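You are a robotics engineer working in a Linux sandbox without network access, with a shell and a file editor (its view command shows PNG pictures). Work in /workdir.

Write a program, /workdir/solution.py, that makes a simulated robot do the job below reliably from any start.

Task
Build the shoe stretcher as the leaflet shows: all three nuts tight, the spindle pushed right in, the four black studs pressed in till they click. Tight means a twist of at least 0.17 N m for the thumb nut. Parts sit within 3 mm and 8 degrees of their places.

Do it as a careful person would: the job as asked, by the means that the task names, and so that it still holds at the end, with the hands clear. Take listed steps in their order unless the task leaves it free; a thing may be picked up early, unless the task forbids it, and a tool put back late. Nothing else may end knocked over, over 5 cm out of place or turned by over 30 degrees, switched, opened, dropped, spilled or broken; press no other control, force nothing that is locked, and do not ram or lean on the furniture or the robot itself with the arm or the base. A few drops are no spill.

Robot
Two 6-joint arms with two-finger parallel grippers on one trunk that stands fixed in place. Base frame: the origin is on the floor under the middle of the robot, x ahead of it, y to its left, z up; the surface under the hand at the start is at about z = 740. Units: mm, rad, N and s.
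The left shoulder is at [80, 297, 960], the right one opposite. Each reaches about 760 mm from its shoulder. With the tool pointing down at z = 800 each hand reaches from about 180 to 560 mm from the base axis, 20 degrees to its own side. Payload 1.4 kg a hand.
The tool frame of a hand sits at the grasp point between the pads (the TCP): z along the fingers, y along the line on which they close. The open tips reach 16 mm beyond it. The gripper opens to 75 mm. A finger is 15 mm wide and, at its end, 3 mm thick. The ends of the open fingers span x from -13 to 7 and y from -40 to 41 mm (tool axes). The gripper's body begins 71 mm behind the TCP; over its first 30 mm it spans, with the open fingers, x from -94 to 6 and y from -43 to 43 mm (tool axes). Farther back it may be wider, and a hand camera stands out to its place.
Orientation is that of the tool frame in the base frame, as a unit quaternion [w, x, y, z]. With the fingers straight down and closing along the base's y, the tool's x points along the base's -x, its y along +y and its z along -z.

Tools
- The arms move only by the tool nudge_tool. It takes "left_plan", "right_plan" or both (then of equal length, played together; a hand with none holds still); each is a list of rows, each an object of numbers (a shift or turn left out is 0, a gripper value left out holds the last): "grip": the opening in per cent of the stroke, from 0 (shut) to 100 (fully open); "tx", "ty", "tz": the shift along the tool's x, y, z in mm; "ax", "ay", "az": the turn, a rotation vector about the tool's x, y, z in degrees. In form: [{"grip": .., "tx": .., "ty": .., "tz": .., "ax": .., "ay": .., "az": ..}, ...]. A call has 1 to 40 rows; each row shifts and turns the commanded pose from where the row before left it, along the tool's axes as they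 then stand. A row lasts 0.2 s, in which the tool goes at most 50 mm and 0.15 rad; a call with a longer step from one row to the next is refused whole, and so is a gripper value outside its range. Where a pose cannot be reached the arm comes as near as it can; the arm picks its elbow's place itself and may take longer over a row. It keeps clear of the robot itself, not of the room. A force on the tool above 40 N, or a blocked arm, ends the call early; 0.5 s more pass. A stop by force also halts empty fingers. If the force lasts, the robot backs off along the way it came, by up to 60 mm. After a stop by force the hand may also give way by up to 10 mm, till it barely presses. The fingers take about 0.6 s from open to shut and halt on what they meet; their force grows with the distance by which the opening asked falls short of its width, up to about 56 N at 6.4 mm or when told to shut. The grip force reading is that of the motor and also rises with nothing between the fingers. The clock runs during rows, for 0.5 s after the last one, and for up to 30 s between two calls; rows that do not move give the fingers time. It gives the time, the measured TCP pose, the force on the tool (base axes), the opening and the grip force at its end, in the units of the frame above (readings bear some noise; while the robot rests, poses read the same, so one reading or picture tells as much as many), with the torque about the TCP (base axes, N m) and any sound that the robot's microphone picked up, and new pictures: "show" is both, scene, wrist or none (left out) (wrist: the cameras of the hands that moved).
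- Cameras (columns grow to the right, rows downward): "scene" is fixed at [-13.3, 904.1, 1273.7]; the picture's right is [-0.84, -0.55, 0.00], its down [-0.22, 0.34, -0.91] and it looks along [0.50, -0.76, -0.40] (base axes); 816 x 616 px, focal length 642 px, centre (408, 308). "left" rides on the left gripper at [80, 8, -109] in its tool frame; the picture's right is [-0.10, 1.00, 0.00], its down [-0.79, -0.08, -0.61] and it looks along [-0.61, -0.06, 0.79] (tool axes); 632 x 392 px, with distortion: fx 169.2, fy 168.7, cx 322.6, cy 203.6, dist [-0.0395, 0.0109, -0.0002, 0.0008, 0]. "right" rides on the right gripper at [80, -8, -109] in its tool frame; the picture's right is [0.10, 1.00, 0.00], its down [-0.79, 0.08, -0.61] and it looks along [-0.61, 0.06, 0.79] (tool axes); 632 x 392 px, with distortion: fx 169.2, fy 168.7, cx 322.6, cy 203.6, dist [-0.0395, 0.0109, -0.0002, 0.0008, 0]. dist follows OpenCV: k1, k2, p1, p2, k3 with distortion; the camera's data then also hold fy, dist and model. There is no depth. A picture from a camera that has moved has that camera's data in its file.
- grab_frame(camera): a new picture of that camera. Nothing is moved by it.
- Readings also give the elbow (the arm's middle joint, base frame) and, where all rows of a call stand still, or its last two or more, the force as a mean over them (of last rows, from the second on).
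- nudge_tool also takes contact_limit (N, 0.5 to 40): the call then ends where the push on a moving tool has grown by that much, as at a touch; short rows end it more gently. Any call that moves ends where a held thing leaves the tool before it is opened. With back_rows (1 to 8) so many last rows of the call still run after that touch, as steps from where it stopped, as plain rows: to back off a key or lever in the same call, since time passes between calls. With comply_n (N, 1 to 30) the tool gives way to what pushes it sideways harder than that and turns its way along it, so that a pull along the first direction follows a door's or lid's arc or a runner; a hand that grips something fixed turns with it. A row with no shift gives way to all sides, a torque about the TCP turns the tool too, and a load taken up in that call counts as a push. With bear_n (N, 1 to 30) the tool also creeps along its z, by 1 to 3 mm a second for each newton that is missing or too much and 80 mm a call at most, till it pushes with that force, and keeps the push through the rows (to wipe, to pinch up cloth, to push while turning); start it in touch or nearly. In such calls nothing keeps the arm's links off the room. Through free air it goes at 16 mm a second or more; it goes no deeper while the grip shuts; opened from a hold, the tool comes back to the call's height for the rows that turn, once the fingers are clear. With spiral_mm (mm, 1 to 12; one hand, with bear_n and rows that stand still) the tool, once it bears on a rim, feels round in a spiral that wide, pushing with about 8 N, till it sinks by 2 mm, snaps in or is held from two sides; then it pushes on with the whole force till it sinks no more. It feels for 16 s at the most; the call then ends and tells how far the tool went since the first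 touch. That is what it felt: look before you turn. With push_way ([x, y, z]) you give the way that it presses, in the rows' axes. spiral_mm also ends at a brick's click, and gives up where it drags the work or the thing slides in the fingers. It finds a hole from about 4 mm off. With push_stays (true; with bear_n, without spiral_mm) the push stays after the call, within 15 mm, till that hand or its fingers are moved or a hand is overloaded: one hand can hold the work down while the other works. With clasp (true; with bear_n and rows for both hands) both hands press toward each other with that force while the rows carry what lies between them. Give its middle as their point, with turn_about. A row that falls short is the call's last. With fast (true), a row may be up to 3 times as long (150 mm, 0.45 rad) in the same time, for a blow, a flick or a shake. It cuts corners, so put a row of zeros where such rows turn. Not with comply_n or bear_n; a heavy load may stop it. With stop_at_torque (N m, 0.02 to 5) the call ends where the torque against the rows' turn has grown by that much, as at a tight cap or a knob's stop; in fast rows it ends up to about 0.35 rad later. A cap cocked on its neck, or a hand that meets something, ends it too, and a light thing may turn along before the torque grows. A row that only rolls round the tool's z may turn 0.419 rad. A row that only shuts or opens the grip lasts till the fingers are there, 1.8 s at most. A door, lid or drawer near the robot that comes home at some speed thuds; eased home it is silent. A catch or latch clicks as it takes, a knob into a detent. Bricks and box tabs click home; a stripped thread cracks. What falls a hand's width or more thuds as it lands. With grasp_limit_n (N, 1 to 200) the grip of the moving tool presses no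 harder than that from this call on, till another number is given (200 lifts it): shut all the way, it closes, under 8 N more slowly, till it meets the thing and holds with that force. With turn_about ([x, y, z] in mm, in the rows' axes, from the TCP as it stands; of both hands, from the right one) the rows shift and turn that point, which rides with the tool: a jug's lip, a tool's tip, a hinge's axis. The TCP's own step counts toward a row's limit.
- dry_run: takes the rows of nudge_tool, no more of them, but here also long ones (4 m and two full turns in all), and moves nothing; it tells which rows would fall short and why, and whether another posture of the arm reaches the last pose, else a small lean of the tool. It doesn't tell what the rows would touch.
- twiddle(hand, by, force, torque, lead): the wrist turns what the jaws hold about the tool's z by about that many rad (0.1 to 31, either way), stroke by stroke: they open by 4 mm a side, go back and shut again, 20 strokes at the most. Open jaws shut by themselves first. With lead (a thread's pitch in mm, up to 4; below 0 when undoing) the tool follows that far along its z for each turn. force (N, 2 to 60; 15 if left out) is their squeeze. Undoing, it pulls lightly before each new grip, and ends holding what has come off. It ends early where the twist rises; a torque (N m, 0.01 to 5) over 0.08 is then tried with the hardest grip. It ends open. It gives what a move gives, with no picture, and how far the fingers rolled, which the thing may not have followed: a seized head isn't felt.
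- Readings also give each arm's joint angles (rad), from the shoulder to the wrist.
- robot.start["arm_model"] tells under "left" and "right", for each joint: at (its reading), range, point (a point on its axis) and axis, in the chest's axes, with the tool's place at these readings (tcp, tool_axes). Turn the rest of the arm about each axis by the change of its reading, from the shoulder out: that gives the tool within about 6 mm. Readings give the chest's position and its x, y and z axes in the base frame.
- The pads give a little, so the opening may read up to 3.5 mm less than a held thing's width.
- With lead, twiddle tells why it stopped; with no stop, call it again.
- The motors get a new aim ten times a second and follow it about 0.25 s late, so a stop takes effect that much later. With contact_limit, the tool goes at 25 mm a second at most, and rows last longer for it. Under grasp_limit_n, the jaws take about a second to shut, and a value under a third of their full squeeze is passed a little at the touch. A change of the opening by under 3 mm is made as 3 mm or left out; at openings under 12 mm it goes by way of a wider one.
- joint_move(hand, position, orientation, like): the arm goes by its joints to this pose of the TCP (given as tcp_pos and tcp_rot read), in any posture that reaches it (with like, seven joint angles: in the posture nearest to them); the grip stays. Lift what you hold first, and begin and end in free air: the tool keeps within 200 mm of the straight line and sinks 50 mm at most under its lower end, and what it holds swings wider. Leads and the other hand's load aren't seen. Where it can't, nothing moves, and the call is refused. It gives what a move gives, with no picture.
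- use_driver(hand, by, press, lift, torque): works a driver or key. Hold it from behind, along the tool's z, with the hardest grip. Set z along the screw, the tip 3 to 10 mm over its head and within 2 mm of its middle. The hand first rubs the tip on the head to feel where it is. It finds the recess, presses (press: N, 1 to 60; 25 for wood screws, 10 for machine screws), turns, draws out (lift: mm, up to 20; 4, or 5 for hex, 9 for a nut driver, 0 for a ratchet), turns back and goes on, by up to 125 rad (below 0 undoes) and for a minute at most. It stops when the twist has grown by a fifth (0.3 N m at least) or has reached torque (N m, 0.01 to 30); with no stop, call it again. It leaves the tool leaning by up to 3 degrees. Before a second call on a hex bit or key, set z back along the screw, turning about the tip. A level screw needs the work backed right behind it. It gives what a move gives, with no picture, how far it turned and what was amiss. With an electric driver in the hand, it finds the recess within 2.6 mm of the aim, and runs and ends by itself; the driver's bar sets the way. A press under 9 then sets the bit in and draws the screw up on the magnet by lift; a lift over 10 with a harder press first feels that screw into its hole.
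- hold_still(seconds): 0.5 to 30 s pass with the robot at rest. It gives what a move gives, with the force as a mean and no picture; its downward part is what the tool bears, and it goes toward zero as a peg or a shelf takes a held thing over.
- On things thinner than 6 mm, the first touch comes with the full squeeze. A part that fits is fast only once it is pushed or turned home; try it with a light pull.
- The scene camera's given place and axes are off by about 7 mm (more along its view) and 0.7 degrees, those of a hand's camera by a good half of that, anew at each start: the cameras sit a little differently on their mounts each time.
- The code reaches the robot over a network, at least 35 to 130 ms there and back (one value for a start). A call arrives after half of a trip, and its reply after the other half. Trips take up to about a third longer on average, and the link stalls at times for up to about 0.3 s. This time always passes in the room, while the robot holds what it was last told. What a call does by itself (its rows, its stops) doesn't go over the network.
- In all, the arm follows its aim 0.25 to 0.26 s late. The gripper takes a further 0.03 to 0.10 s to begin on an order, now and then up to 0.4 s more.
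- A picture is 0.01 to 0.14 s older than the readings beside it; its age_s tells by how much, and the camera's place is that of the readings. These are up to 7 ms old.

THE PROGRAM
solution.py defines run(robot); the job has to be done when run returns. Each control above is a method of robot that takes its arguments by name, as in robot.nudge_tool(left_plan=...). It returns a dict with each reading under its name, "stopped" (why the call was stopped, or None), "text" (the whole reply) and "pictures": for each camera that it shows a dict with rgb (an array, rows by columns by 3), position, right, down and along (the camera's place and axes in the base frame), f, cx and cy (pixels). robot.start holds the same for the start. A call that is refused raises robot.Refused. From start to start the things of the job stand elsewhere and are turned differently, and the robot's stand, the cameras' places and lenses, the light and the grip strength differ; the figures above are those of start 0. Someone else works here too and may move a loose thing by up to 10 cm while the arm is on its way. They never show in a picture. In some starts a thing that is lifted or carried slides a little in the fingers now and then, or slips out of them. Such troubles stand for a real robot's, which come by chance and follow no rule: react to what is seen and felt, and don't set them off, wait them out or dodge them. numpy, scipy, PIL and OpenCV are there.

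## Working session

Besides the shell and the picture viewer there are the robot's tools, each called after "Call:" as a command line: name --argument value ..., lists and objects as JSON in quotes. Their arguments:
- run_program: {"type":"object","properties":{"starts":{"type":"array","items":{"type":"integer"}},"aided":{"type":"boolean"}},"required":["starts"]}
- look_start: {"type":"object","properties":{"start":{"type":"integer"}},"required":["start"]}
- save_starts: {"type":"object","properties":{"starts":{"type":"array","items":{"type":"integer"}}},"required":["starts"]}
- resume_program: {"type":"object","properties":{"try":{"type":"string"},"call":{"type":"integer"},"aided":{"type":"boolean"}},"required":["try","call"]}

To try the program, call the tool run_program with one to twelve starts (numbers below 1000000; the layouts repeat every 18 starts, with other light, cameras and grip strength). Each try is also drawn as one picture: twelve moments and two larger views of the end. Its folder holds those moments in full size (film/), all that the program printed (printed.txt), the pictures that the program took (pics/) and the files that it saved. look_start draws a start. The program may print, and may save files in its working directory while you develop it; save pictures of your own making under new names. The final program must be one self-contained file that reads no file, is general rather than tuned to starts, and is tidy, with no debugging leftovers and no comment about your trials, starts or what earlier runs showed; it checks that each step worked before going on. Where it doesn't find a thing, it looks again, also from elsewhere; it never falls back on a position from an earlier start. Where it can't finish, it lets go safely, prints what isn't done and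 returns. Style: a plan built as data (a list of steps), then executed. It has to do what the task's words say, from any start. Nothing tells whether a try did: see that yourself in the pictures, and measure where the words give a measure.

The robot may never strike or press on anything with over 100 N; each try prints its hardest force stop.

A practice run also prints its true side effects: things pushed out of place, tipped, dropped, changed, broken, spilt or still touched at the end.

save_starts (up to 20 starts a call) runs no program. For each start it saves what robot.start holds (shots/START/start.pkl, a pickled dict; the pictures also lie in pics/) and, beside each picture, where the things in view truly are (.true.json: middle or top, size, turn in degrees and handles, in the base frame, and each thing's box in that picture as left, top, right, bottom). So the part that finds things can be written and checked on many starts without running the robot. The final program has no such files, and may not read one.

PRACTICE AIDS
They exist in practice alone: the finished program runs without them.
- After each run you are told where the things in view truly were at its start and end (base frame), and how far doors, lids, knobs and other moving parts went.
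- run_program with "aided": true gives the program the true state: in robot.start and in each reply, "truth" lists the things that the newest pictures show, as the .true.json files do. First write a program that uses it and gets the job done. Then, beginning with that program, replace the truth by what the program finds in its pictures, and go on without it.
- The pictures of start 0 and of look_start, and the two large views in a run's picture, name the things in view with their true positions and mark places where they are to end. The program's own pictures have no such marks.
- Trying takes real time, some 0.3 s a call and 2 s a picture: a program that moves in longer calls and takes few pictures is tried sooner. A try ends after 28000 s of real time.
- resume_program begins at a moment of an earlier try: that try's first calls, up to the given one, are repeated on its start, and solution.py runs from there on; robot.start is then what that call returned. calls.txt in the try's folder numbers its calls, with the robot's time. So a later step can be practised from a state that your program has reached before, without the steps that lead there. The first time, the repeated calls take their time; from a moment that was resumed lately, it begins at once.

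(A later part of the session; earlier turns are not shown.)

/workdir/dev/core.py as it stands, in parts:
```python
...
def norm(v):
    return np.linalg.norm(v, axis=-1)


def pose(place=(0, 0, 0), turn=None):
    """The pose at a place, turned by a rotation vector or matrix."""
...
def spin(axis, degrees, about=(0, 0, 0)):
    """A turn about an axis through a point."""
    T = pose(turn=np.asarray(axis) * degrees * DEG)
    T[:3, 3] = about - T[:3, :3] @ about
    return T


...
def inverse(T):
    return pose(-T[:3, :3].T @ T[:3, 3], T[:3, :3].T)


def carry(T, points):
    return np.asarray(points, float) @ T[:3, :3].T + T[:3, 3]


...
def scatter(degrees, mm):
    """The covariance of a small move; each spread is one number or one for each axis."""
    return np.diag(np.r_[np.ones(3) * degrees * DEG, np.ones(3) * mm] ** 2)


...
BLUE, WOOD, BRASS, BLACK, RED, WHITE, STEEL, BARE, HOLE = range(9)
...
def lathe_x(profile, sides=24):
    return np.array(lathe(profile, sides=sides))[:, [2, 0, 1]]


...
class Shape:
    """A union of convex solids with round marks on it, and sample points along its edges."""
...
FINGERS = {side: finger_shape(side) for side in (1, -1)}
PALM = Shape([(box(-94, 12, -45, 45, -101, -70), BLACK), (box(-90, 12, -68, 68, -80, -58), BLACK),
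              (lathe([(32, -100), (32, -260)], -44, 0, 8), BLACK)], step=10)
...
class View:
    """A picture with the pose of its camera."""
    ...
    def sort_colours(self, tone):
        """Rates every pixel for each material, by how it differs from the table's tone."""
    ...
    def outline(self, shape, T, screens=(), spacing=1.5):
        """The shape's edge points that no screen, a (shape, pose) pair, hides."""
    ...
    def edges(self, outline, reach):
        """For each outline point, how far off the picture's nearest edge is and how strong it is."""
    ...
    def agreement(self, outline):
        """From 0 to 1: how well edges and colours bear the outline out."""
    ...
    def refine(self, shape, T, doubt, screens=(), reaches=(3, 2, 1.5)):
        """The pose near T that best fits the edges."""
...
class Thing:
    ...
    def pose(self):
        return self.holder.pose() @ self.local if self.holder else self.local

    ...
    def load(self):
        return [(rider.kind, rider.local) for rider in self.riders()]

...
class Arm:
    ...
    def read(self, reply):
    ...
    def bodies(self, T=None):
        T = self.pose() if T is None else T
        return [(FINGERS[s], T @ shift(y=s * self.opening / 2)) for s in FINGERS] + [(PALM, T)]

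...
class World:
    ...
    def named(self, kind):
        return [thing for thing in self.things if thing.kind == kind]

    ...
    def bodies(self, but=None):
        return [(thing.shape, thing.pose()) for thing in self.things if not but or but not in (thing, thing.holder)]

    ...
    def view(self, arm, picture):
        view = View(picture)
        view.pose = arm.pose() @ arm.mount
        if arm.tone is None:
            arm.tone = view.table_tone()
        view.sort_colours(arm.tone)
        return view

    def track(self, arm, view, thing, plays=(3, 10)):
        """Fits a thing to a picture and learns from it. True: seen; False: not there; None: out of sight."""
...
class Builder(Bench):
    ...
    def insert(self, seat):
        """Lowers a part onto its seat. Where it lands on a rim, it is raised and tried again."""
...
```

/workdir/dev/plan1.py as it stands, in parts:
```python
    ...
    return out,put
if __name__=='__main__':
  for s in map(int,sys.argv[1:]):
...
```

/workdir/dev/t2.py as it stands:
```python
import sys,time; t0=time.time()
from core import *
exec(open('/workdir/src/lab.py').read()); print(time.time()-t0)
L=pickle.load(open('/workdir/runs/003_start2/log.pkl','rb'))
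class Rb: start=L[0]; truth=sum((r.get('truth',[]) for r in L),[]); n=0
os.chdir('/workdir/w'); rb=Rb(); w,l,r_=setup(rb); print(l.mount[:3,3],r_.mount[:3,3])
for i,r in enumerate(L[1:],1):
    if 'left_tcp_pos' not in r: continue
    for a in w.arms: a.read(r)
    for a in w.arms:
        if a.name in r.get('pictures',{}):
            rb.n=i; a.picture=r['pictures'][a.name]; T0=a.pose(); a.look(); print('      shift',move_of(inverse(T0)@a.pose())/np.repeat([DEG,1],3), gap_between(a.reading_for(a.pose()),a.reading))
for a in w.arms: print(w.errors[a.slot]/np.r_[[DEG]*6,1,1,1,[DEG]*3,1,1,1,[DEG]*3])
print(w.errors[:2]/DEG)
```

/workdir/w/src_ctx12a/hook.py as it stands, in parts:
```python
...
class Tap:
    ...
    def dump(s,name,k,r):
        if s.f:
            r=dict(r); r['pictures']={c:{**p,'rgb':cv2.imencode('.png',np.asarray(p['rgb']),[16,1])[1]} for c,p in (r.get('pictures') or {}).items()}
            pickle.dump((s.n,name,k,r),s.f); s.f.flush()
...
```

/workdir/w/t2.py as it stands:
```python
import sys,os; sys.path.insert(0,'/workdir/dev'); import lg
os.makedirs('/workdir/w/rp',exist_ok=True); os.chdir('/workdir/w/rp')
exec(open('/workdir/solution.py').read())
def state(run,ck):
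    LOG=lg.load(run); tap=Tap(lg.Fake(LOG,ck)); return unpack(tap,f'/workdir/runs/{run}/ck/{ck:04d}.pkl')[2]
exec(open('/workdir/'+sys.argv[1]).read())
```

Call:
run_program --starts '[38,41,61,62,67,50,40,46,47,51,52,53]' --aided true

```text
start 38: the program ran to its end; ended at 2841 s after 1370 calls; force stops 0; side effects: none; picture: runs/028_start38/film.png
truly, at the start (base frame, mm): stretcher frame middle [317.0, -83.0, 766.0], turned -145.0 degrees; left toe block middle [466.0, -279.0, 758.0], turned -94.0 degrees; right toe block middle [398.0, -293.0, 758.0], turned -94.0 degrees; brass bearing middle [231.0, 43.0, 755.0], turned -143.0 degrees; wedge middle [252.0, 250.0, 760.0], turned 16.0 degrees; heel block middle [307.0, 354.0, 757.0], turned -64.0 degrees; link plate middle [412.0, 89.0, 760.0], turned 7.0 degrees; spindle middle [463.0, 175.0, 764.0], turned -83.0 degrees; pressure stud middle [199.0, -232.0, 758.0], turned -66.0 degrees; pressure stud middle [214.0, -265.0, 758.0], turned -66.0 degrees; pressure stud middle [228.0, -298.0, 758.0], turned -66.0 degrees; pressure stud middle [243.0, -330.0, 758.0], turned -66.0 degrees; thumb nut middle [329.0, -205.0, 747.0], turned -92.0 degrees; thumb nut middle [337.0, -253.0, 747.0], turned -27.0 degrees; thumb nut middle [332.0, -363.0, 747.0], turned -6.0 degrees; plug block middle [221.0, -281.0, 747.0], turned -66.0 degrees
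truly, at the end (base frame, mm): stretcher frame middle [290.0, 0.0, 766.0], turned -91.0 degrees; left toe block middle [311.0, -81.0, 762.0], turned -90.0 degrees; right toe block middle [268.0, -81.0, 762.0], turned -91.0 degrees; brass bearing middle [289.0, -24.0, 759.0], turned 89.0 degrees; wedge middle [289.0, -73.0, 764.0], turned -91.0 degrees; heel block middle [291.0, 91.0, 761.0], turned -91.0 degrees; link plate middle [290.0, -28.0, 777.0], turned 89.0 degrees; spindle middle [463.0, 175.0, 764.0], turned -83.0 degrees; pressure stud middle [199.0, -232.0, 758.0], turned -66.0 degrees; pressure stud middle [214.0, -265.0, 758.0], turned -66.0 degrees; pressure stud middle [228.0, -298.0, 758.0], turned -66.0 degrees; pressure stud middle [243.0, -330.0, 758.0], turned -66.0 degrees; thumb nut middle [266.0, -27.0, 786.0], turned -159.0 degrees; thumb nut middle [314.0, -28.0, 786.0], turned 61.0 degrees; thumb nut middle [304.0, 89.0, 785.0], turned 101.0 degrees; spindle board middle [420.0, 161.0, 753.0], turned -83.0 degrees
#579 push the spindle in : not found: spindle
#706 push the spindle in : not found: spindle
#831 push the spindle in : not found: spindle
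#983 push the spindle in : a part was not where it had been seen
#1115 push the spindle in : not found: spindle
#1214 push the spindle in : not found: spindle
#1369 push the spindle in : a part was not where it had been seen
WALL LIMIT at 1370
rss 695 wall 4501

start 41: the program ran to its end; ended at 1155 s after 629 calls; force stops 0; side effects: none; picture: runs/028_start41/film.png
truly, at the start (base frame, mm): stretcher frame middle [557.0, -126.0, 766.0], turned 47.0 degrees; left toe block middle [616.0, -358.0, 758.0], turned -94.0 degrees; right toe block middle [498.0, -361.0, 758.0], turned -107.0 degrees; brass bearing middle [653.0, 147.0, 755.0], turned -141.0 degrees; wedge middle [683.0, 309.0, 760.0], turned 178.0 degrees; heel block middle [317.0, 33.0, 757.0], turned -33.0 degrees; link plate middle [526.0, 125.0, 760.0], turned 0.0 degrees; spindle middle [586.0, 204.0, 764.0], turned -90.0 degrees; pressure stud middle [340.0, -242.0, 758.0], turned -91.0 degrees; pressure stud middle [339.0, -278.0, 758.0], turned -91.0 degrees; pressure stud middle [339.0, -314.0, 758.0], turned -91.0 degrees; pressure stud middle [338.0, -350.0, 758.0], turned -91.0 degrees; thumb nut middle [315.0, -129.0, 747.0], turned -78.0 degrees; thumb nut middle [521.0, -261.0, 747.0], turned -80.0 degrees; thumb nut middle [397.0, -379.0, 747.0], turned -102.0 degrees; black plug middle [312.0, -648.0, 746.0], turned -90.0 degrees
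truly, at the end (base frame, mm): stretcher frame middle [408.0, -3.0, 766.0], turned -94.0 degrees; left toe block middle [424.0, -84.0, 762.0], turned -94.0 degrees; right toe block middle [381.0, -81.0, 762.0], turned -93.0 degrees; brass bearing middle [405.0, -30.0, 759.0], turned -94.0 degrees; wedge middle [403.0, -74.0, 764.0], turned -94.0 degrees; heel block middle [413.0, 89.0, 761.0], turned -93.0 degrees; link plate middle [406.0, -29.0, 777.0], turned 87.0 degrees; spindle middle [411.0, 43.0, 758.0], turned -94.0 degrees; pressure stud middle [378.0, -73.0, 783.0], turned 131.0 degrees; pressure stud middle [385.0, -114.0, 779.0], turned 162.0 degrees; pressure stud middle [416.0, -115.0, 779.0], turned 116.0 degrees; thumb nut middle [382.0, -28.0, 786.0], turned 18.0 degrees; thumb nut middle [430.0, -31.0, 786.0], turned -17.0 degrees; thumb nut middle [427.0, 86.0, 785.0], turned 20.0 degrees; black plug middle [312.0, -648.0, 746.0], turned -90.0 degrees; red plug middle [402.0, -640.0, 747.0], turned -90.0 degrees
ALL DONE
t 1154.6 calls 629 cpu 173
rss 679 wall 2385

start 61: the program ran to its end; ended at 1094 s after 584 calls; force stops 0; side effects: none; picture: runs/028_start61/film.png
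truly, at the start (base frame, mm): stretcher frame middle [461.0, -177.0, 766.0], turned -177.0 degrees; left toe block middle [657.0, -302.0, 758.0], turned -91.0 degrees; right toe block middle [565.0, -386.0, 758.0], turned -87.0 degrees; brass bearing middle [763.0, 200.0, 755.0], turned -20.0 degrees; wedge middle [385.0, 340.0, 760.0], turned 176.0 degrees; heel block middle [561.0, -92.0, 757.0], turned 165.0 degrees; link plate middle [496.0, 68.0, 760.0], turned 9.0 degrees; spindle middle [544.0, 156.0, 764.0], turned -81.0 degrees; pressure stud middle [376.0, -353.0, 758.0], turned -90.0 degrees; pressure stud middle [375.0, -389.0, 758.0], turned -90.0 degrees; pressure stud middle [375.0, -425.0, 758.0], turned -90.0 degrees; pressure stud middle [375.0, -461.0, 758.0], turned -90.0 degrees; thumb nut middle [538.0, -283.0, 747.0], turned -149.0 degrees; thumb nut middle [371.0, -242.0, 747.0], turned -93.0 degrees; thumb nut middle [479.0, -417.0, 747.0], turned -117.0 degrees; plug block middle [375.0, -407.0, 747.0], turned -90.0 degrees
truly, at the end (base frame, mm): stretcher frame middle [369.0, -32.0, 766.0], turned -79.0 degrees; left toe block middle [406.0, -106.0, 762.0], turned -78.0 degrees; right toe block middle [364.0, -115.0, 762.0], turned -78.0 degrees; brass bearing middle [374.0, -59.0, 759.0], turned 101.0 degrees; wedge middle [384.0, -103.0, 764.0], turned -79.0 degrees; heel block middle [351.0, 58.0, 761.0], turned -79.0 degrees; link plate middle [375.0, -59.0, 777.0], turned 102.0 degrees; spindle middle [361.0, 13.0, 758.0], turned -79.0 degrees; pressure stud middle [359.0, -108.0, 783.0], turned -138.0 degrees; pressure stud middle [408.0, -98.0, 783.0], turned -63.0 degrees; pressure stud middle [376.0, -145.0, 779.0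], turned 27.0 degrees; pressure stud middle [407.0, -139.0, 779.0], turned -19.0 degrees; thumb nut middle [365.0, 59.0, 785.0], turned 170.0 degrees; plug block middle [372.0, -407.0, 747.0], turned -90.0 degrees; red plug middle [452.0, -690.0, 747.0], turned -90.0 degrees
ALL DONE
t 1094.2 calls 584 cpu 154
rss 687 wall 2175

start 62: the program ran to its end; ended at 306 s after 128 calls; force stops 0; side effects: none; picture: runs/028_start62/film.png
truly, at the start (base frame, mm): stretcher frame middle [545.0, 51.0, 766.0], turned 105.0 degrees; left toe block middle [721.0, -159.0, 758.0], turned -66.0 degrees; right toe block middle [587.0, -254.0, 758.0], turned -74.0 degrees; brass bearing middle [437.0, 97.0, 755.0], turned 12.0 degrees; wedge middle [484.0, 262.0, 760.0], turned 172.0 degrees; heel block middle [422.0, -10.0, 757.0], turned 87.0 degrees; link plate middle [613.0, 263.0, 760.0], turned -25.0 degrees; spindle middle [703.0, 309.0, 764.0], turned -115.0 degrees; pressure stud middle [408.0, -144.0, 758.0], turned -77.0 degrees; pressure stud middle [416.0, -179.0, 758.0], turned -77.0 degrees; pressure stud middle [424.0, -214.0, 758.0], turned -77.0 degrees; pressure stud middle [432.0, -249.0, 758.0], turned -77.0 degrees; thumb nut middle [603.0, -128.0, 747.0], turned 72.0 degrees; thumb nut middle [450.0, -310.0, 747.0], turned -164.0 degrees; thumb nut middle [557.0, -434.0, 747.0], turned 139.0 degrees; black plug middle [412.0, -598.0, 746.0], turned -90.0 degrees
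truly, at the end (base frame, mm): stretcher frame middle [412.0, 68.0, 766.0], turned -90.0 degrees; left toe block middle [763.0, -180.0, 758.0], turned -72.0 degrees; right toe block middle [390.0, -13.0, 762.0], turned -91.0 degrees; brass bearing middle [421.0, 247.0, 755.0], turned 0.0 degrees; wedge middle [484.0, 262.0, 760.0], turned 172.0 degrees; heel block middle [501.0, -152.0, 757.0], turned 89.0 degrees; link plate middle [613.0, 263.0, 760.0], turned -25.0 degrees; spindle middle [703.0, 309.0, 764.0], turned -115.0 degrees; pressure stud middle [408.0, -144.0, 758.0], turned -77.0 degrees; pressure stud middle [416.0, -179.0, 758.0], turned -77.0 degrees; pressure stud middle [424.0, -214.0, 758.0], turned -77.0 degrees; pressure stud middle [432.0, -249.0, 758.0], turned -77.0 degrees; thumb nut middle [603.0, -128.0, 747.0], turned 72.0 degrees; thumb nut middle [450.0, -310.0, 747.0], turned -164.0 degrees; thumb nut middle [557.0, -434.0, 747.0], turned 139.0 degrees; black plug middle [412.0, -598.0, 746.0], turned -90.0 degrees
#96 fit the left toe block : the fingers did not close properly on the left toe
#107 fit the left toe block : the fingers did not close properly on the left toe
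#112 fit the left toe block : there is no way to bring the left toe
#114 fit the left toe block : there is no way to bring the left toe
#116 fit the left toe block : there is no way to bring the left toe
#118 fit the left toe block : there is no way to bring the left toe
#121 fit the left toe block : there is no way to bring the left toe
#124 fit the left toe block : there is no way to bring the left toe
NOT DONE from fit the left toe block
t 305.9 calls 128 cpu 123
rss 288 wall 534

start 67: the program ran to its end; ended at 1868 s after 856 calls; force stops 0; side effects: st nut is still touched; picture: runs/028_start67/film.png
truly, at the start (base frame, mm): stretcher frame middle [379.0, -18.0, 766.0], turned -122.0 degrees; left toe block middle [636.0, -282.0, 758.0], turned -82.0 degrees; right toe block middle [542.0, -281.0, 758.0], turned -86.0 degrees; brass bearing middle [519.0, 39.0, 755.0], turned 56.0 degrees; wedge middle [691.0, 176.0, 760.0], turned 61.0 degrees; heel block middle [609.0, -132.0, 757.0], turned 64.0 degrees; link plate middle [560.0, 140.0, 760.0], turned -3.0 degrees; spindle middle [625.0, 216.0, 764.0], turned -93.0 degrees; pressure stud middle [375.0, -195.0, 758.0], turned -76.0 degrees; pressure stud middle [384.0, -230.0, 758.0], turned -76.0 degrees; pressure stud middle [392.0, -264.0, 758.0], turned -76.0 degrees; pressure stud middle [401.0, -299.0, 758.0], turned -76.0 degrees; thumb nut middle [528.0, -148.0, 747.0], turned -131.0 degrees; thumb nut middle [486.0, -315.0, 747.0], turned 19.0 degrees; thumb nut middle [455.0, -438.0, 747.0], turned 64.0 degrees; plug block middle [388.0, -247.0, 747.0], turned -76.0 degrees
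truly, at the end (base frame, mm): stretcher frame middle [365.0, 14.0, 766.0], turned -98.0 degrees; left toe block middle [375.0, -69.0, 762.0], turned -97.0 degrees; right toe block middle [333.0, -63.0, 762.0], turned -97.0 degrees; wedge middle [355.0, -58.0, 764.0], turned -99.0 degrees; heel block middle [377.0, 104.0, 761.0], turned -98.0 degrees; link plate middle [361.0, -14.0, 777.0], turned -98.0 degrees; spindle middle [625.0, 216.0, 764.0], turned -93.0 degrees; pressure stud middle [375.0, -195.0, 758.0], turned -76.0 degrees; pressure stud middle [384.0, -230.0, 758.0], turned -76.0 degrees; pressure stud middle [392.0, -264.0, 758.0], turned -76.0 degrees; pressure stud middle [401.0, -299.0, 758.0], turned -76.0 degrees; thumb nut middle [337.0, -10.0, 786.0], turned -129.0 degrees; thumb nut middle [385.0, -16.0, 786.0], turned 82.0 degrees; thumb nut middle [455.0, -438.0, 747.0], turned 64.0 degrees; plug block middle [388.0, -247.0, 747.0], turned -76.0 degrees; black plug middle [362.0, -648.0, 746.0], turned -90.0 degrees
#155 fit the bearing : the bearing slipped out
#354 tighten the left nut : the nut slipped out
#377 tighten the left nut : the nut is not on its seat
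#498 tighten the left nut : a nut did not get tight
#629 tighten the left nut : a nut did not get tight
#758 tighten the left nut : a nut did not get tight
WALL LIMIT at 856
rss 537 wall 4504

start 50: the program ran to its end; ended at 1171 s after 613 calls; force stops 0; side effects: none; picture: runs/028_start50/film.png
truly, at the start (base frame, mm): stretcher frame middle [339.0, 54.0, 766.0], turned 114.0 degrees; left toe block middle [659.0, -290.0, 758.0], turned -61.0 degrees; right toe block middle [484.0, -362.0, 758.0], turned -73.0 degrees; brass bearing middle [446.0, -41.0, 755.0], turned 40.0 degrees; wedge middle [393.0, 250.0, 760.0], turned -128.0 degrees; heel block middle [440.0, -159.0, 757.0], turned -147.0 degrees; link plate middle [498.0, 209.0, 760.0], turned -15.0 degrees; spindle middle [579.0, 268.0, 764.0], turned -105.0 degrees; pressure stud middle [345.0, -198.0, 758.0], turned -117.0 degrees; pressure stud middle [329.0, -230.0, 758.0], turned -117.0 degrees; pressure stud middle [313.0, -262.0, 758.0], turned -117.0 degrees; pressure stud middle [297.0, -294.0, 758.0], turned -117.0 degrees; thumb nut middle [412.0, -240.0, 747.0], turned -40.0 degrees; thumb nut middle [517.0, -259.0, 747.0], turned -30.0 degrees; thumb nut middle [372.0, -427.0, 747.0], turned -98.0 degrees; plug block middle [321.0, -246.0, 747.0], turned -117.0 degrees
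truly, at the end (base frame, mm): stretcher frame middle [343.0, 25.0, 766.0], turned -95.0 degrees; left toe block middle [357.0, -57.0, 762.0], turned -94.0 degrees; right toe block middle [314.0, -53.0, 762.0], turned -95.0 degrees; brass bearing middle [340.0, -2.0, 759.0], turned 85.0 degrees; wedge middle [336.0, -46.0, 764.0], turned -94.0 degrees; heel block middle [351.0, 117.0, 761.0], turned -94.0 degrees; link plate middle [340.0, -2.0, 777.0], turned 85.0 degrees; spindle middle [347.0, 71.0, 758.0], turned -95.0 degrees; pressure stud middle [311.0, -45.0, 783.0], turned 160.0 degrees; pressure stud middle [361.0, -49.0, 783.0], turned 145.0 degrees; pressure stud middle [317.0, -85.0, 779.0], turned 130.0 degrees; pressure stud middle [349.0, -88.0, 779.0], turned 160.0 degrees; thumb nut middle [317.0, 1.0, 786.0], turned -128.0 degrees; thumb nut middle [364.0, -4.0, 786.0], turned 129.0 degrees; thumb nut middle [365.0, 114.0, 785.0], turned 81.0 degrees; black plug middle [312.0, -648.0, 746.0], turned -90.0 degrees
ALL DONE
t 1171.2 calls 613 cpu 169
rss 684 wall 2363

start 40: the program ran to its end; ended at 1132 s after 605 calls; force stops 0; side effects: none; picture: runs/028_start40/film.png
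truly, at the start (base frame, mm): stretcher frame middle [455.0, -56.0, 766.0], turned -8.0 degrees; left toe block middle [612.0, -354.0, 758.0], turned -127.0 degrees; right toe block middle [500.0, -205.0, 758.0], turned -104.0 degrees; brass bearing middle [316.0, 305.0, 755.0], turned -38.0 degrees; wedge middle [427.0, 73.0, 760.0], turned 17.0 degrees; heel block middle [419.0, 398.0, 757.0], turned 160.0 degrees; link plate middle [560.0, 147.0, 760.0], turned 9.0 degrees; spindle middle [608.0, 235.0, 764.0], turned -81.0 degrees; pressure stud middle [298.0, -223.0, 758.0], turned -95.0 degrees; pressure stud middle [295.0, -259.0, 758.0], turned -95.0 degrees; pressure stud middle [292.0, -295.0, 758.0], turned -95.0 degrees; pressure stud middle [288.0, -330.0, 758.0], turned -95.0 degrees; thumb nut middle [422.0, -211.0, 747.0], turned -46.0 degrees; thumb nut middle [366.0, -246.0, 747.0], turned 168.0 degrees; thumb nut middle [356.0, -339.0, 747.0], turned 147.0 degrees; black plug middle [312.0, -648.0, 746.0], turned -90.0 degrees
truly, at the end (base frame, mm): stretcher frame middle [318.0, -5.0, 766.0], turned -86.0 degrees; left toe block middle [346.0, -83.0, 762.0], turned -85.0 degrees; right toe block middle [303.0, -87.0, 762.0], turned -86.0 degrees; brass bearing middle [320.0, -31.0, 759.0], turned -86.0 degrees; wedge middle [323.0, -76.0, 764.0], turned -86.0 degrees; heel block middle [311.0, 87.0, 761.0], turned -86.0 degrees; link plate middle [320.0, -31.0, 777.0], turned 94.0 degrees; spindle middle [315.0, 41.0, 758.0], turned -86.0 degrees; pressure stud middle [299.0, -79.0, 783.0], turned -175.0 degrees; pressure stud middle [348.0, -75.0, 783.0], turned -131.0 degrees; pressure stud middle [310.0, -118.0, 779.0], turned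 -160.0 degrees; pressure stud middle [343.0, -116.0, 779.0], turned 139.0 degrees; thumb nut middle [296.0, -33.0, 786.0], turned -50.0 degrees; thumb nut middle [344.0, -30.0, 786.0], turned 94.0 degrees; thumb nut middle [324.0, 86.0, 785.0], turned 107.0 degrees; black plug middle [312.0, -648.0, 746.0], turned -90.0 degrees
ALL DONE
t 1131.5 calls 605 cpu 163
rss 706 wall 2188

start 46: the program ran to its end; ended at 2711 s after 1238 calls; force stops 0; side effects: st stud is still touched; picture: runs/028_start46/film.png
truly, at the start (base frame, mm): stretcher frame middle [500.0, 65.0, 766.0], turned 56.0 degrees; left toe block middle [578.0, -276.0, 758.0], turned -90.0 degrees; right toe block middle [510.0, -284.0, 758.0], turned -90.0 degrees; brass bearing middle [337.0, 227.0, 755.0], turned 73.0 degrees; wedge middle [331.0, 77.0, 760.0], turned 8.0 degrees; heel block middle [384.0, 377.0, 757.0], turned 3.0 degrees; link plate middle [506.0, 250.0, 760.0], turned -4.0 degrees; spindle middle [572.0, 325.0, 764.0], turned -94.0 degrees; pressure stud middle [305.0, -184.0, 758.0], turned -89.0 degrees; pressure stud middle [306.0, -220.0, 758.0], turned -89.0 degrees; pressure stud middle [306.0, -256.0, 758.0], turned -89.0 degrees; pressure stud middle [307.0, -292.0, 758.0], turned -89.0 degrees; thumb nut middle [386.0, -129.0, 747.0], turned -72.0 degrees; thumb nut middle [397.0, -325.0, 747.0], turned 113.0 degrees; thumb nut middle [511.0, -421.0, 747.0], turned -6.0 degrees; plug block middle [306.0, -238.0, 747.0], turned -89.0 degrees
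truly, at the end (base frame, mm): stretcher frame middle [394.0, 57.0, 766.0], turned -88.0 degrees; left toe block middle [419.0, -23.0, 762.0], turned -87.0 degrees; right toe block middle [375.0, -24.0, 762.0], turned -88.0 degrees; brass bearing middle [395.0, 29.0, 759.0], turned -89.0 degrees; wedge middle [396.0, -14.0, 764.0], turned -90.0 degrees; heel block middle [391.0, 149.0, 761.0], turned -88.0 degrees; link plate middle [395.0, 30.0, 777.0], turned 92.0 degrees; spindle middle [392.0, 103.0, 758.0], turned -88.0 degrees; pressure stud middle [371.0, -17.0, 783.0], turned 137.0 degrees; pressure stud middle [422.0, -15.0, 783.0], turned 122.0 degrees; pressure stud middle [382.0, -56.0, 779.0], turned -44.0 degrees; pressure stud middle [417.0, -56.0, 803.0], turned 122.0 degrees; thumb nut middle [371.0, 29.0, 786.0], turned -145.0 degrees; thumb nut middle [419.0, 31.0, 786.0], turned -52.0 degrees; thumb nut middle [404.0, 147.0, 785.0], turned -33.0 degrees; plug block middle [304.0, -239.0, 747.0], turned -89.0 degrees
#541 push the spindle in : a part was not where it had been seen
#624 push the spindle in : a part was not where it had been seen
#780 push the spindle in : a part was not where it had been seen
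#887 push the spindle in : a part was not where it had been seen
#940 push the spindle in : a part was not where it had been seen
#1078 push the spindle in : a part was not where it had been seen
WALL LIMIT at 1238
rss 678 wall 4507

start 47: the program ran to its end; ended at 1446 s after 664 calls; force stops 0; side effects: none; picture: runs/028_start47/film.png
truly, at the start (base frame, mm): stretcher frame middle [495.0, -68.0, 766.0], turned 2.0 degrees; left toe block middle [638.0, -241.0, 758.0], turned -110.0 degrees; right toe block middle [544.0, -229.0, 758.0], turned -95.0 degrees; brass bearing middle [489.0, 132.0, 755.0], turned -95.0 degrees; wedge middle [450.0, 329.0, 760.0], turned 128.0 degrees; heel block middle [664.0, 142.0, 757.0], turned 64.0 degrees; link plate middle [592.0, 309.0, 760.0], turned -3.0 degrees; spindle middle [658.0, 385.0, 764.0], turned -93.0 degrees; pressure stud middle [343.0, -172.0, 758.0], turned -79.0 degrees; pressure stud middle [349.0, -207.0, 758.0], turned -79.0 degrees; pressure stud middle [356.0, -243.0, 758.0], turned -79.0 degrees; pressure stud middle [363.0, -278.0, 758.0], turned -79.0 degrees; thumb nut middle [433.0, -160.0, 747.0], turned -57.0 degrees; thumb nut middle [483.0, -177.0, 747.0], turned 154.0 degrees; thumb nut middle [430.0, -372.0, 747.0], turned 37.0 degrees; plug block middle [353.0, -225.0, 747.0], turned -79.0 degrees
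truly, at the end (base frame, mm): stretcher frame middle [367.0, 35.0, 766.0], turned -88.0 degrees; left toe block middle [391.0, -45.0, 762.0], turned -88.0 degrees; right toe block middle [348.0, -46.0, 762.0], turned -87.0 degrees; brass bearing middle [366.0, 8.0, 759.0], turned -87.0 degrees; wedge middle [369.0, -37.0, 764.0], turned -89.0 degrees; heel block middle [363.0, 127.0, 761.0], turned -88.0 degrees; link plate middle [367.0, 7.0, 777.0], turned -88.0 degrees; spindle middle [658.0, 385.0, 764.0], turned -93.0 degrees; pressure stud middle [343.0, -172.0, 758.0], turned -79.0 degrees; pressure stud middle [349.0, -207.0, 758.0], turned -79.0 degrees; pressure stud middle [356.0, -243.0, 758.0], turned -79.0 degrees; pressure stud middle [363.0, -278.0, 758.0], turned -79.0 degrees; thumb nut middle [343.0, 7.0, 786.0], turned -35.0 degrees; thumb nut middle [391.0, 9.0, 786.0], turned -102.0 degrees; thumb nut middle [378.0, 125.0, 785.0], turned -30.0 degrees; black plug middle [362.0, -548.0, 746.0], turned -90.0 degrees
#503 push the spindle in : not found: spindle
#558 push the spindle in : not found: spindle
#612 push the spindle in : not found: spindle
#652 push the spindle in : there is no way to bring the spindle
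#654 push the spindle in : there is no way to bring the spindle
#656 push the spindle in : there is no way to bring the spindle
#658 push the spindle in : there is no way to bring the spindle
#660 push the spindle in : there is no way to bring the spindle
NOT DONE from push the spindle in
t 1446.4 calls 664 cpu 492
rss 732 wall 2740

start 51: the program ran to its end; ended at 1183 s after 664 calls; force stops 0; side effects: none; picture: runs/028_start51/film.png
truly, at the start (base frame, mm): stretcher frame middle [243.0, -5.0, 766.0], turned 91.0 degrees; left toe block middle [560.0, -98.0, 758.0], turned -89.0 degrees; right toe block middle [453.0, -248.0, 758.0], turned -97.0 degrees; brass bearing middle [522.0, 131.0, 755.0], turned 155.0 degrees; wedge middle [363.0, 43.0, 760.0], turned -15.0 degrees; heel block middle [413.0, 120.0, 757.0], turned 177.0 degrees; link plate middle [504.0, 271.0, 760.0], turned -9.0 degrees; spindle middle [576.0, 340.0, 764.0], turned -99.0 degrees; pressure stud middle [379.0, -232.0, 758.0], turned -90.0 degrees; pressure stud middle [378.0, -268.0, 758.0], turned -90.0 degrees; pressure stud middle [378.0, -304.0, 758.0], turned -90.0 degrees; pressure stud middle [378.0, -340.0, 758.0], turned -90.0 degrees; thumb nut middle [372.0, -26.0, 747.0], turned -65.0 degrees; thumb nut middle [263.0, -194.0, 747.0], turned 120.0 degrees; thumb nut middle [310.0, -193.0, 747.0], turned -103.0 degrees; plug block middle [378.0, -286.0, 747.0], turned -90.0 degrees
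truly, at the end (base frame, mm): stretcher frame middle [310.0, 4.0, 766.0], turned -96.0 degrees; left toe block middle [323.0, -77.0, 762.0], turned -96.0 degrees; right toe block middle [281.0, -73.0, 762.0], turned -96.0 degrees; brass bearing middle [307.0, -21.0, 759.0], turned 84.0 degrees; wedge middle [303.0, -66.0, 764.0], turned -97.0 degrees; heel block middle [319.0, 96.0, 761.0], turned -96.0 degrees; link plate middle [307.0, -22.0, 777.0], turned 84.0 degrees; spindle middle [315.0, 50.0, 758.0], turned -96.0 degrees; pressure stud middle [278.0, -65.0, 783.0], turned 145.0 degrees; pressure stud middle [327.0, -70.0, 783.0], turned 145.0 degrees; pressure stud middle [283.0, -106.0, 779.0], turned -111.0 degrees; pressure stud middle [314.0, -109.0, 779.0], turned -126.0 degrees; thumb nut middle [284.0, -20.0, 786.0], turned 160.0 degrees; thumb nut middle [333.0, 92.0, 785.0], turned 7.0 degrees; black plug middle [262.0, -548.0, 746.0], turned -90.0 degrees; red plug middle [352.0, -540.0, 747.0], turned -90.0 degrees
ALL DONE
t 1183.2 calls 664 cpu 180
rss 688 wall 2378

start 52: the program ran to its end; ended at 1175 s after 609 calls; force stops 0; side effects: none; picture: runs/028_start52/film.png
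truly, at the start (base frame, mm): stretcher frame middle [459.0, 90.0, 766.0], turned 93.0 degrees; left toe block middle [602.0, -234.0, 758.0], turned -75.0 degrees; right toe block middle [512.0, -218.0, 758.0], turned -94.0 degrees; brass bearing middle [305.0, 73.0, 755.0], turned -159.0 degrees; wedge middle [289.0, 358.0, 760.0], turned -129.0 degrees; heel block middle [363.0, 264.0, 757.0], turned -7.0 degrees; link plate middle [525.0, 283.0, 760.0], turned 20.0 degrees; spindle middle [556.0, 379.0, 764.0], turned -70.0 degrees; pressure stud middle [294.0, -161.0, 758.0], turned -90.0 degrees; pressure stud middle [294.0, -197.0, 758.0], turned -90.0 degrees; pressure stud middle [294.0, -233.0, 758.0], turned -90.0 degrees; pressure stud middle [294.0, -269.0, 758.0], turned -90.0 degrees; thumb nut middle [348.0, -124.0, 747.0], turned -39.0 degrees; thumb nut middle [382.0, -181.0, 747.0], turned 106.0 degrees; thumb nut middle [496.0, -372.0, 747.0], turned -173.0 degrees; plug block middle [294.0, -215.0, 747.0], turned -90.0 degrees
truly, at the end (base frame, mm): stretcher frame middle [397.0, 57.0, 766.0], turned -77.0 degrees; left toe block middle [436.0, -16.0, 762.0], turned -77.0 degrees; right toe block middle [394.0, -26.0, 762.0], turned -77.0 degrees; brass bearing middle [403.0, 31.0, 759.0], turned 103.0 degrees; heel block middle [377.0, 148.0, 761.0], turned -77.0 degrees; spindle middle [387.0, 103.0, 758.0], turned -77.0 degrees; thumb nut middle [390.0, 148.0, 785.0], turned -174.0 degrees; black plug middle [312.0, -548.0, 746.0], turned -90.0 degrees; red plug middle [402.0, -540.0, 747.0], turned -90.0 degrees; plug block middle [293.0, -215.0, 747.0], turned -92.0 degrees; spindle board middle [515.0, 354.0, 753.0], turned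 -70.0 degrees
ALL DONE
t 1174.9 calls 609 cpu 170
rss 682 wall 2405

start 53: the program ran to its end; ended at 1033 s after 559 calls; force stops 0; side effects: none; picture: runs/028_start53/film.png
truly, at the start (base frame, mm): stretcher frame middle [427.0, 1.0, 766.0], turned 24.0 degrees; left toe block middle [607.0, -265.0, 758.0], turned -107.0 degrees; right toe block middle [491.0, -349.0, 758.0], turned -91.0 degrees; brass bearing middle [299.0, 217.0, 755.0], turned 163.0 degrees; wedge middle [348.0, 223.0, 760.0], turned 73.0 degrees; heel block middle [275.0, 129.0, 757.0], turned 161.0 degrees; link plate middle [512.0, 160.0, 760.0], turned 11.0 degrees; spindle middle [556.0, 250.0, 764.0], turned -79.0 degrees; pressure stud middle [290.0, -169.0, 758.0], turned -82.0 degrees; pressure stud middle [295.0, -205.0, 758.0], turned -82.0 degrees; pressure stud middle [300.0, -240.0, 758.0], turned -82.0 degrees; pressure stud middle [305.0, -276.0, 758.0], turned -82.0 degrees; thumb nut middle [466.0, -201.0, 747.0], turned -96.0 degrees; thumb nut middle [361.0, -195.0, 747.0], turned 145.0 degrees; thumb nut middle [415.0, -336.0, 747.0], turned -41.0 degrees; plug block middle [298.0, -222.0, 747.0], turned -82.0 degrees
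truly, at the end (base frame, mm): stretcher frame middle [385.0, 21.0, 766.0], turned -76.0 degrees; left toe block middle [425.0, -51.0, 762.0], turned -76.0 degrees; right toe block middle [383.0, -62.0, 762.0], turned -76.0 degrees; brass bearing middle [391.0, -5.0, 759.0], turned 104.0 degrees; wedge middle [402.0, -48.0, 764.0], turned -77.0 degrees; heel block middle [364.0, 110.0, 761.0], turned -76.0 degrees; link plate middle [391.0, -5.0, 777.0], turned 104.0 degrees; spindle middle [375.0, 66.0, 758.0], turned -77.0 degrees; pressure stud middle [378.0, -55.0, 783.0], turned 133.0 degrees; pressure stud middle [427.0, -43.0, 783.0], turned 119.0 degrees; pressure stud middle [397.0, -91.0, 779.0], turned 134.0 degrees; pressure stud middle [428.0, -84.0, 779.0], turned -62.0 degrees; thumb nut middle [415.0, 1.0, 786.0], turned -179.0 degrees; thumb nut middle [368.0, -11.0, 786.0], turned 73.0 degrees; thumb nut middle [378.0, 112.0, 785.0], turned 136.0 degrees; black plug middle [312.0, -648.0, 746.0], turned -90.0 degrees
ALL DONE
t 1033.4 calls 559 cpu 138
rss 639 wall 2092
```

```bash
cd /workdir; for s in 38 46 47; do echo == $s; grep -A14 "push the spindle in 0" runs/028_start$s/trace.txt | cut -c1-150; done; grep -h -A1 "plan spindle \[.* 76[34]" runs/028_start*/trace.txt | grep "look" | awk '{print $4,$5}' | tr '\n' ';'; echo;  grep -h -A1 "plan spindle \[.* 76[34]" runs/02[37]_start*/trace.txt | grep "look" | awk '{print $4,$5}' | tr '\n' ';'
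```

```text
== 38
=== #498 t895 cpu127 push the spindle in 0
#498 plan spindle [465. 174. 763.] y-83 left [464. 188. 771.] z[ 0.  0. -1.] yaw-83 skew0 w8 o32
#502  look l board:T0.64 spindle:F0.43
#502  LOST spindle [466. 173. 763.] y-83
#504  observe ['spindle'] False 
#504  choose spindle False 0.48 moved [ 0. -0. -0. -0. -0.  0.]
#504  choose spindle False 0.23 moved [ 0.  0. -0. -0. -0.  0.]
#504  observe ['spindle'] True 
#506  observe ['spindle'] False 
#506  choose spindle False 0.43 moved [ 0.  0. -0. -0.  0.  0.]
#506  observe ['spindle'] True 
#508  observe ['spindle'] False 
#508  choose spindle False 0.41 moved [-0. -0. -0. -0.  0.  0.]
#508  choose spindle False 0.00 moved [ 0. -0. -0. -0. -0.  0.]
#508  observe ['spindle'] True 
== 46
=== #458 t884 cpu108 push the spindle in 0
#458 plan spindle [572. 327. 764.] y-94 left [571. 342. 772.] z[ 0.3 -0.  -1. ] yaw-94 skew0 w8 o32
#461  look l board:T0.67 spindle:F0.47
#461  LOST spindle [572. 328. 764.] y-93
#464  observe ['spindle'] False 
#464  choose spindle False 0.46 moved [-0. -0.  0.  0.  0.  0.]
#464  choose spindle False 0.00 moved [ 0. -0.  0. -0. -0.  0.]
#464  observe ['spindle'] True 
#466  observe ['spindle'] False 
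#466  choose spindle False 0.44 moved [-0.  0. -0.  0.  0.  0.]
#466  observe ['spindle'] True 
#468  observe ['spindle'] False 
#468  choose spindle False 0.28 moved [-0. -0.  0.  0.  0.  0.]
#468  choose spindle False 0.00 moved [-0.  0. -0. -0. -0.  0.]
#468  observe ['spindle'] True 
== 47
=== #452 t840 cpu100 push the spindle in 0
#452 plan spindle [655. 382. 764.] y-93 left [651. 397. 771.] z[ 0.5 -0.  -0.9] yaw-93 skew0 w8 o32
#455  look l board:T0.62 spindle:F0.50
#455  LOST spindle [654. 384. 764.] y-93
#458  observe ['spindle'] False 
#458  choose spindle False 0.36 moved [ 0.  0. -0.  0.  0.  0.]
#458  observe ['spindle'] True 
#460  observe ['spindle'] False 
#460  choose spindle False 0.38 moved [0. 0. 0. 0. 0. 0.]
#460  observe ['spindle'] True 
#463  observe ['spindle'] False 
#463  observe ['spindle'] True 
#467  observe ['spindle'] False 
#467  choose spindle False 0.13 moved [-0.  0.  0.  0.  0.  0.]
#467  observe ['spindle'] True 
board:T0.64 spindle:F0.43;board:T0.70 spindle:F0.50;board:T0.72 spindle:T0.52;frame:F0.39 spindle:T0.56;board:T0.70 spindle:T0.60;frame:T0.51 spindle:T0.61;board:T0.67 spindle:F0.47;spindle:F0.37 ;spindle:F0.41 ;spindle:F0.34 ;spindle:F0.34 ;spindle:F0.43 ;spindle:F0.38 ;spindle:F0.34 ;spindle:F0.42 ;spindle:F0.45 ;spindle:F0.48 ;spindle:F0.49 ;spindle:F0.32 ;spindle:F0.45 ;spindle:F0.38 ;spindle:F0.49 ;spindle:F0.34 ;spindle:F0.38 ;spindle:F0.40 ;spindle:F0.45 ;spindle:F0.49 ;spindle:T0.52 ;spindle:F0.43 ;spindle:F0.28 ;spindle:F0.37 ;spindle:T0.50 ;spindle:F0.50 ;spindle:F0.06 ;spindle:F0.18 ;spindle:F0.43 ;board:T0.69 spindle:T0.52;frame:T0.51 spindle:T0.52;board:T0.62 spindle:F0.50;board:T0.69 spindle:T0.51;board:T0.76 spindle:T0.68;frame:T0.56 spindle:T0.64;board:T0.75 spindle:T0.63;frame:T0.51 spindle:T0.65;board:T0.69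 spindle:T0.58;frame:F0.45 spindle:T0.63;board:T0.73 spindle:T0.63;frame:T0.59 spindle:T0.65;
board:T0.72 spindle:T0.61;board:T0.76 spindle:T0.64;frame:F0.45 spindle:T0.58;board:T0.77 spindle:T0.62;frame:T0.50 spindle:T0.70;board:T0.74 spindle:T0.60;frame:T0.58 spindle:T0.65;board:T0.74 spindle:T0.54;frame:F0.44 spindle:T0.55;board:T0.70 spindle:T0.53;board:T0.75 spindle:T0.65;frame:F0.43 spindle:T0.56;board:T0.76 spindle:T0.60;frame:F0.45 spindle:T0.62;board:T0.63 spindle:T0.53;board:T0.72 spindle:T0.60;frame:F0.46 spindle:T0.68;board:T0.73 spindle:T0.59;board:T0.74 spindle:T0.62;frame:T0.56 spindle:T0.69;board:T0.70 spindle:T0.54;frame:F0.47 spindle:T0.57;board:T0.76 spindle:T0.67;
```

```bash
cd /workdir; export OMP_NUM_THREADS=1 OPENBLAS_NUM_THREADS=1; python - <<'E'
import cv2,numpy as np
ims=[cv2.imread(f'runs/028_start{s}/v/{n:04d}.jpg')[40:520,440:860] for s,n in ((38,502),(46,461),(47,455))]
cv2.imwrite('w/a.jpg',cv2.resize(np.hstack(ims),None,fx=1.6,fy=1.6,interpolation=cv2.INTER_CUBIC),[1,92])
E
```

```text
(no output)
```

View /workdir/w/a.jpg

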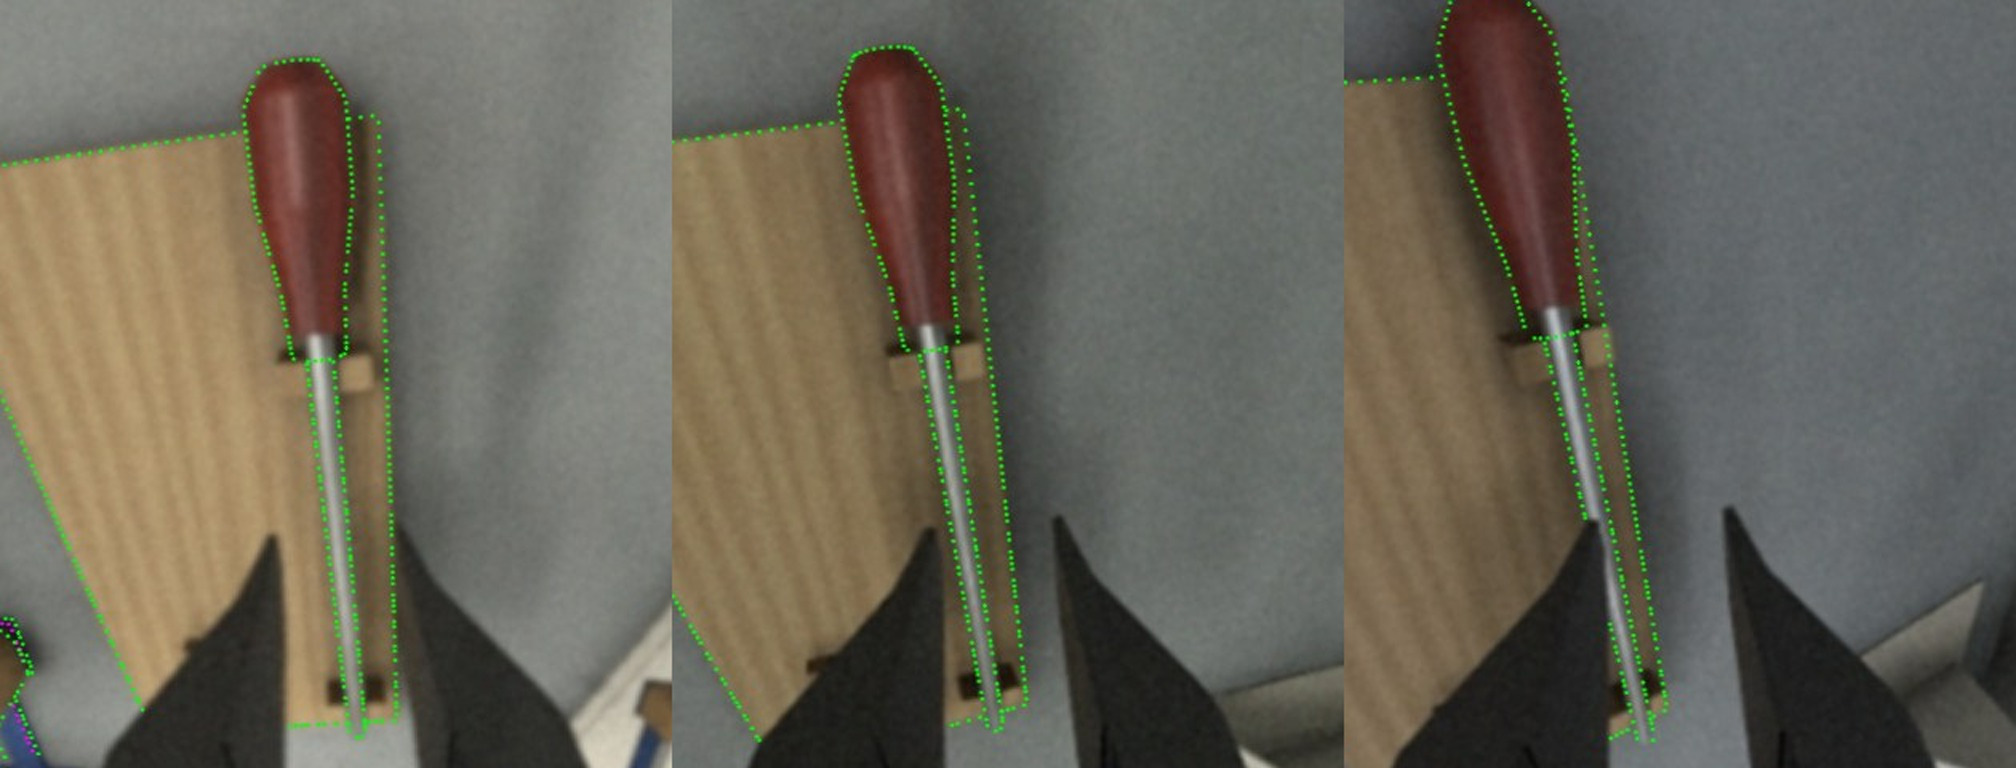

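```bash
cd /workdir; export OMP_NUM_THREADS=1 OPENBLAS_NUM_THREADS=1; cat > w/s4.py <<'E'
# collect views of the spindle
data=[]
for run in ['028_start%d'%k for k in (38,46,47,41,61,50,40,51,52,53)]+['027_start%d'%k for k in (18,19,21,24,27,48)]:
    lines=open(f'/workdir/runs/{run}/trace.txt').read().split('\n')
    ck=[int(l.split()[1][1:]) for l in lines if l.startswith('===') and 'push the spindle in 0' in l][0]
    L=lg.load(run); b=state(run,ck); s=b.world.named('spindle')[0]; k=0
    for e in L:
        if e[0]<=ck or 'refused' in e[3]: continue
        if e[1]!='grab_frame':
            for h in b.hands: h.read(e[3])
            if min(h.opening for h in b.hands if not h.parked or h.opening>5)<9 and k: break
            continue
        (name,p),=e[3]['pictures'].items(); p=dict(p,rgb=cv2.imdecode(p['rgb'],-1)); h=b.hands[name=='right']
        v=b.world.view(h,p); b.world.track(h,v,s.holder)
        data.append((run,e[0],p,v.pose.copy(),h.tone,s.pose(),[(n,T) for n,T in zip(('f1','f-1','palm'),[T for _,T in h.bodies()])])); k+=1
        if k>=(5 if run[-2:] in('38','46','47') else 2): break
pickle.dump(data,open('/workdir/w/spin.pk','wb')); print(len(data))
E
python w/t2.py w/s4.py; cat > w/t5.py <<'E'
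import sys,pickle; sys.path.insert(0,'/workdir/dev')
from core import *
np.set_printoptions(precision=2,suppress=True,linewidth=200)
D=pickle.load(open('/workdir/w/spin.pk','rb')); V=[]
for run,n,p,P,tone,T,sc in D:
    v=View(p); v.pose=P; v.sort_colours(tone); V.append((v,T,[({'f1':FINGERS[1],'f-1':FINGERS[-1],'palm':PALM}[k],S) for k,S in sc]))
def shape(pr,rod=3.85):
    return Shape([(lathe_x([(rod,pr[0][1]-1),(rod,117.7),(2.1,120.2)],16),STEEL),(lathe_x(pr[:2]),RED),(lathe_x(pr[1:]),RED)],crease=70,axis=X)
def stats(sh):
    rows=[];sc=[]
    for v,T,s in V:
        F=v.refine(sh,T,scatter(.4,1.),s); o=v.outline(sh,F,s); sc.append(v.agreement(o))
        if len(o.points)<20: continue
        off,st=v.edges(o,2.5); mm=norm(o.points-v.pose[:3,3])/v.focal[0]; loc=carry(inverse(F),o.points)
        rows.append(np.c_[loc[:,0],norm(loc[:,1:]),off*mm,st,o.colour,off,mm][o.rim])
    return np.vstack(rows),np.array(sc)
if __name__=='__main__':
  for pr in ([(7.9,-57.4),(8.7,-74),(12.3,-95),(11.9,-113),(6.9,-119.7)],[(7.9,-64.8),(8.7,-74),(12.3,-95),(11.9,-113),(6.9,-119.7)]):
    R,sc=stats(shape(pr)); print(sc,np.median(sc))
    for a,b in zip(*(lambda e:(e[:-1],e[1:]))([-121,-119.5,-117,-114,-111,-106,-100,-95,-90,-85,-80,-75,-70,-65.2,-64,-57,0,50,100,117,121])):
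        m=(R[:,0]>=a)&(R[:,0]<b)&(R[:,3]>.05)&(R[:,6]<1.6)
        if m.sum()>5: print(a,b,m.sum(),np.percentile(R[m,2],[25,50,75]),np.median(R[m,3]).round(2))
E
python w/t5.py
```

```text
41
[0.43 0.38 0.4  0.32 0.12 0.47 0.26 0.46 0.46 0.44 0.46 0.22 0.   0.46 0.66 0.59 0.69 0.65 0.66 0.25 0.08 0.51 0.35 0.68 0.74 0.64 0.7  0.59 0.66 0.47 0.73 0.44 0.52 0.56 0.6  0.6  0.62 0.   0.
 0.63 0.55] 0.4737848588993148
-121 -119.5 227 [-0.25 -0.01  0.09] 0.27
-119.5 -117 89 [-0.09  0.21  0.57] 0.23
-117 -114 131 [0.83 1.06 1.44] 0.26
-114 -111 107 [0.11 0.48 0.74] 0.23
-111 -106 182 [-0.09  0.02  0.19] 0.2
-106 -100 200 [-0.13  0.    0.13] 0.2
-100 -95 146 [-0.11 -0.03  0.11] 0.2
-95 -90 154 [0.03 0.18 0.33] 0.19
-90 -85 196 [0.01 0.13 0.29] 0.19
-85 -80 151 [-0.01  0.11  0.26] 0.19
-80 -75 149 [-0.03  0.08  0.21] 0.19
-75 -70 202 [-0.22 -0.07  0.07] 0.19
-70 -65.2 151 [-0.04  0.12  0.33] 0.19
-65.2 -64 47 [0.12 0.25 0.51] 0.17
-64 -57 310 [0.02 0.59 1.17] 0.15
-57 0 1688 [-2.22 -1.5  -0.04] 0.22
0 50 1232 [-2.45 -1.74 -0.18] 0.21
50 100 973 [-2.11 -1.   -0.05] 0.22
100 117 170 [-2.31 -0.5   0.25] 0.13
117 121 34 [-2.39 -1.24  0.12] 0.13
[0.44 0.38 0.41 0.35 0.13 0.49 0.25 0.48 0.47 0.44 0.46 0.22 0.   0.47 0.66 0.6  0.7  0.65 0.64 0.28 0.08 0.5  0.36 0.68 0.72 0.65 0.71 0.62 0.66 0.46 0.75 0.45 0.55 0.57 0.6  0.59 0.6  0.   0.
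 0.62 0.58] 0.49046064452069754
-121 -119.5 230 [-0.15  0.01  0.14] 0.27
-119.5 -117 89 [-0.04  0.27  0.58] 0.23
-117 -114 133 [0.85 1.1  1.45] 0.27
-114 -111 110 [0.07 0.45 0.8 ] 0.23
-111 -106 181 [-0.1   0.    0.14] 0.2
-106 -100 200 [-0.13 -0.    0.11] 0.2
-100 -95 147 [-0.15 -0.03  0.12] 0.2
-95 -90 153 [0.01 0.13 0.32] 0.19
-90 -85 199 [-0.02  0.1   0.25] 0.19
-85 -80 152 [-0.04  0.09  0.21] 0.19
-80 -75 152 [-0.06  0.07  0.21] 0.19
-75 -70 200 [-0.14 -0.02  0.13] 0.18
-70 -65.2 149 [0.21 0.45 0.63] 0.2
-65.2 -64 266 [0.5  0.83 1.09] 0.15
-64 -57 199 [-2.3  -1.35  0.09] 0.3
-57 0 1725 [-2.2  -1.49 -0.05] 0.22
0 50 1232 [-2.44 -1.74 -0.18] 0.21
50 100 950 [-2.09 -0.99 -0.05] 0.21
100 117 175 [-2.29 -0.49  0.27] 0.13
117 121 36 [-2.3  -0.75  0.08] 0.13
```

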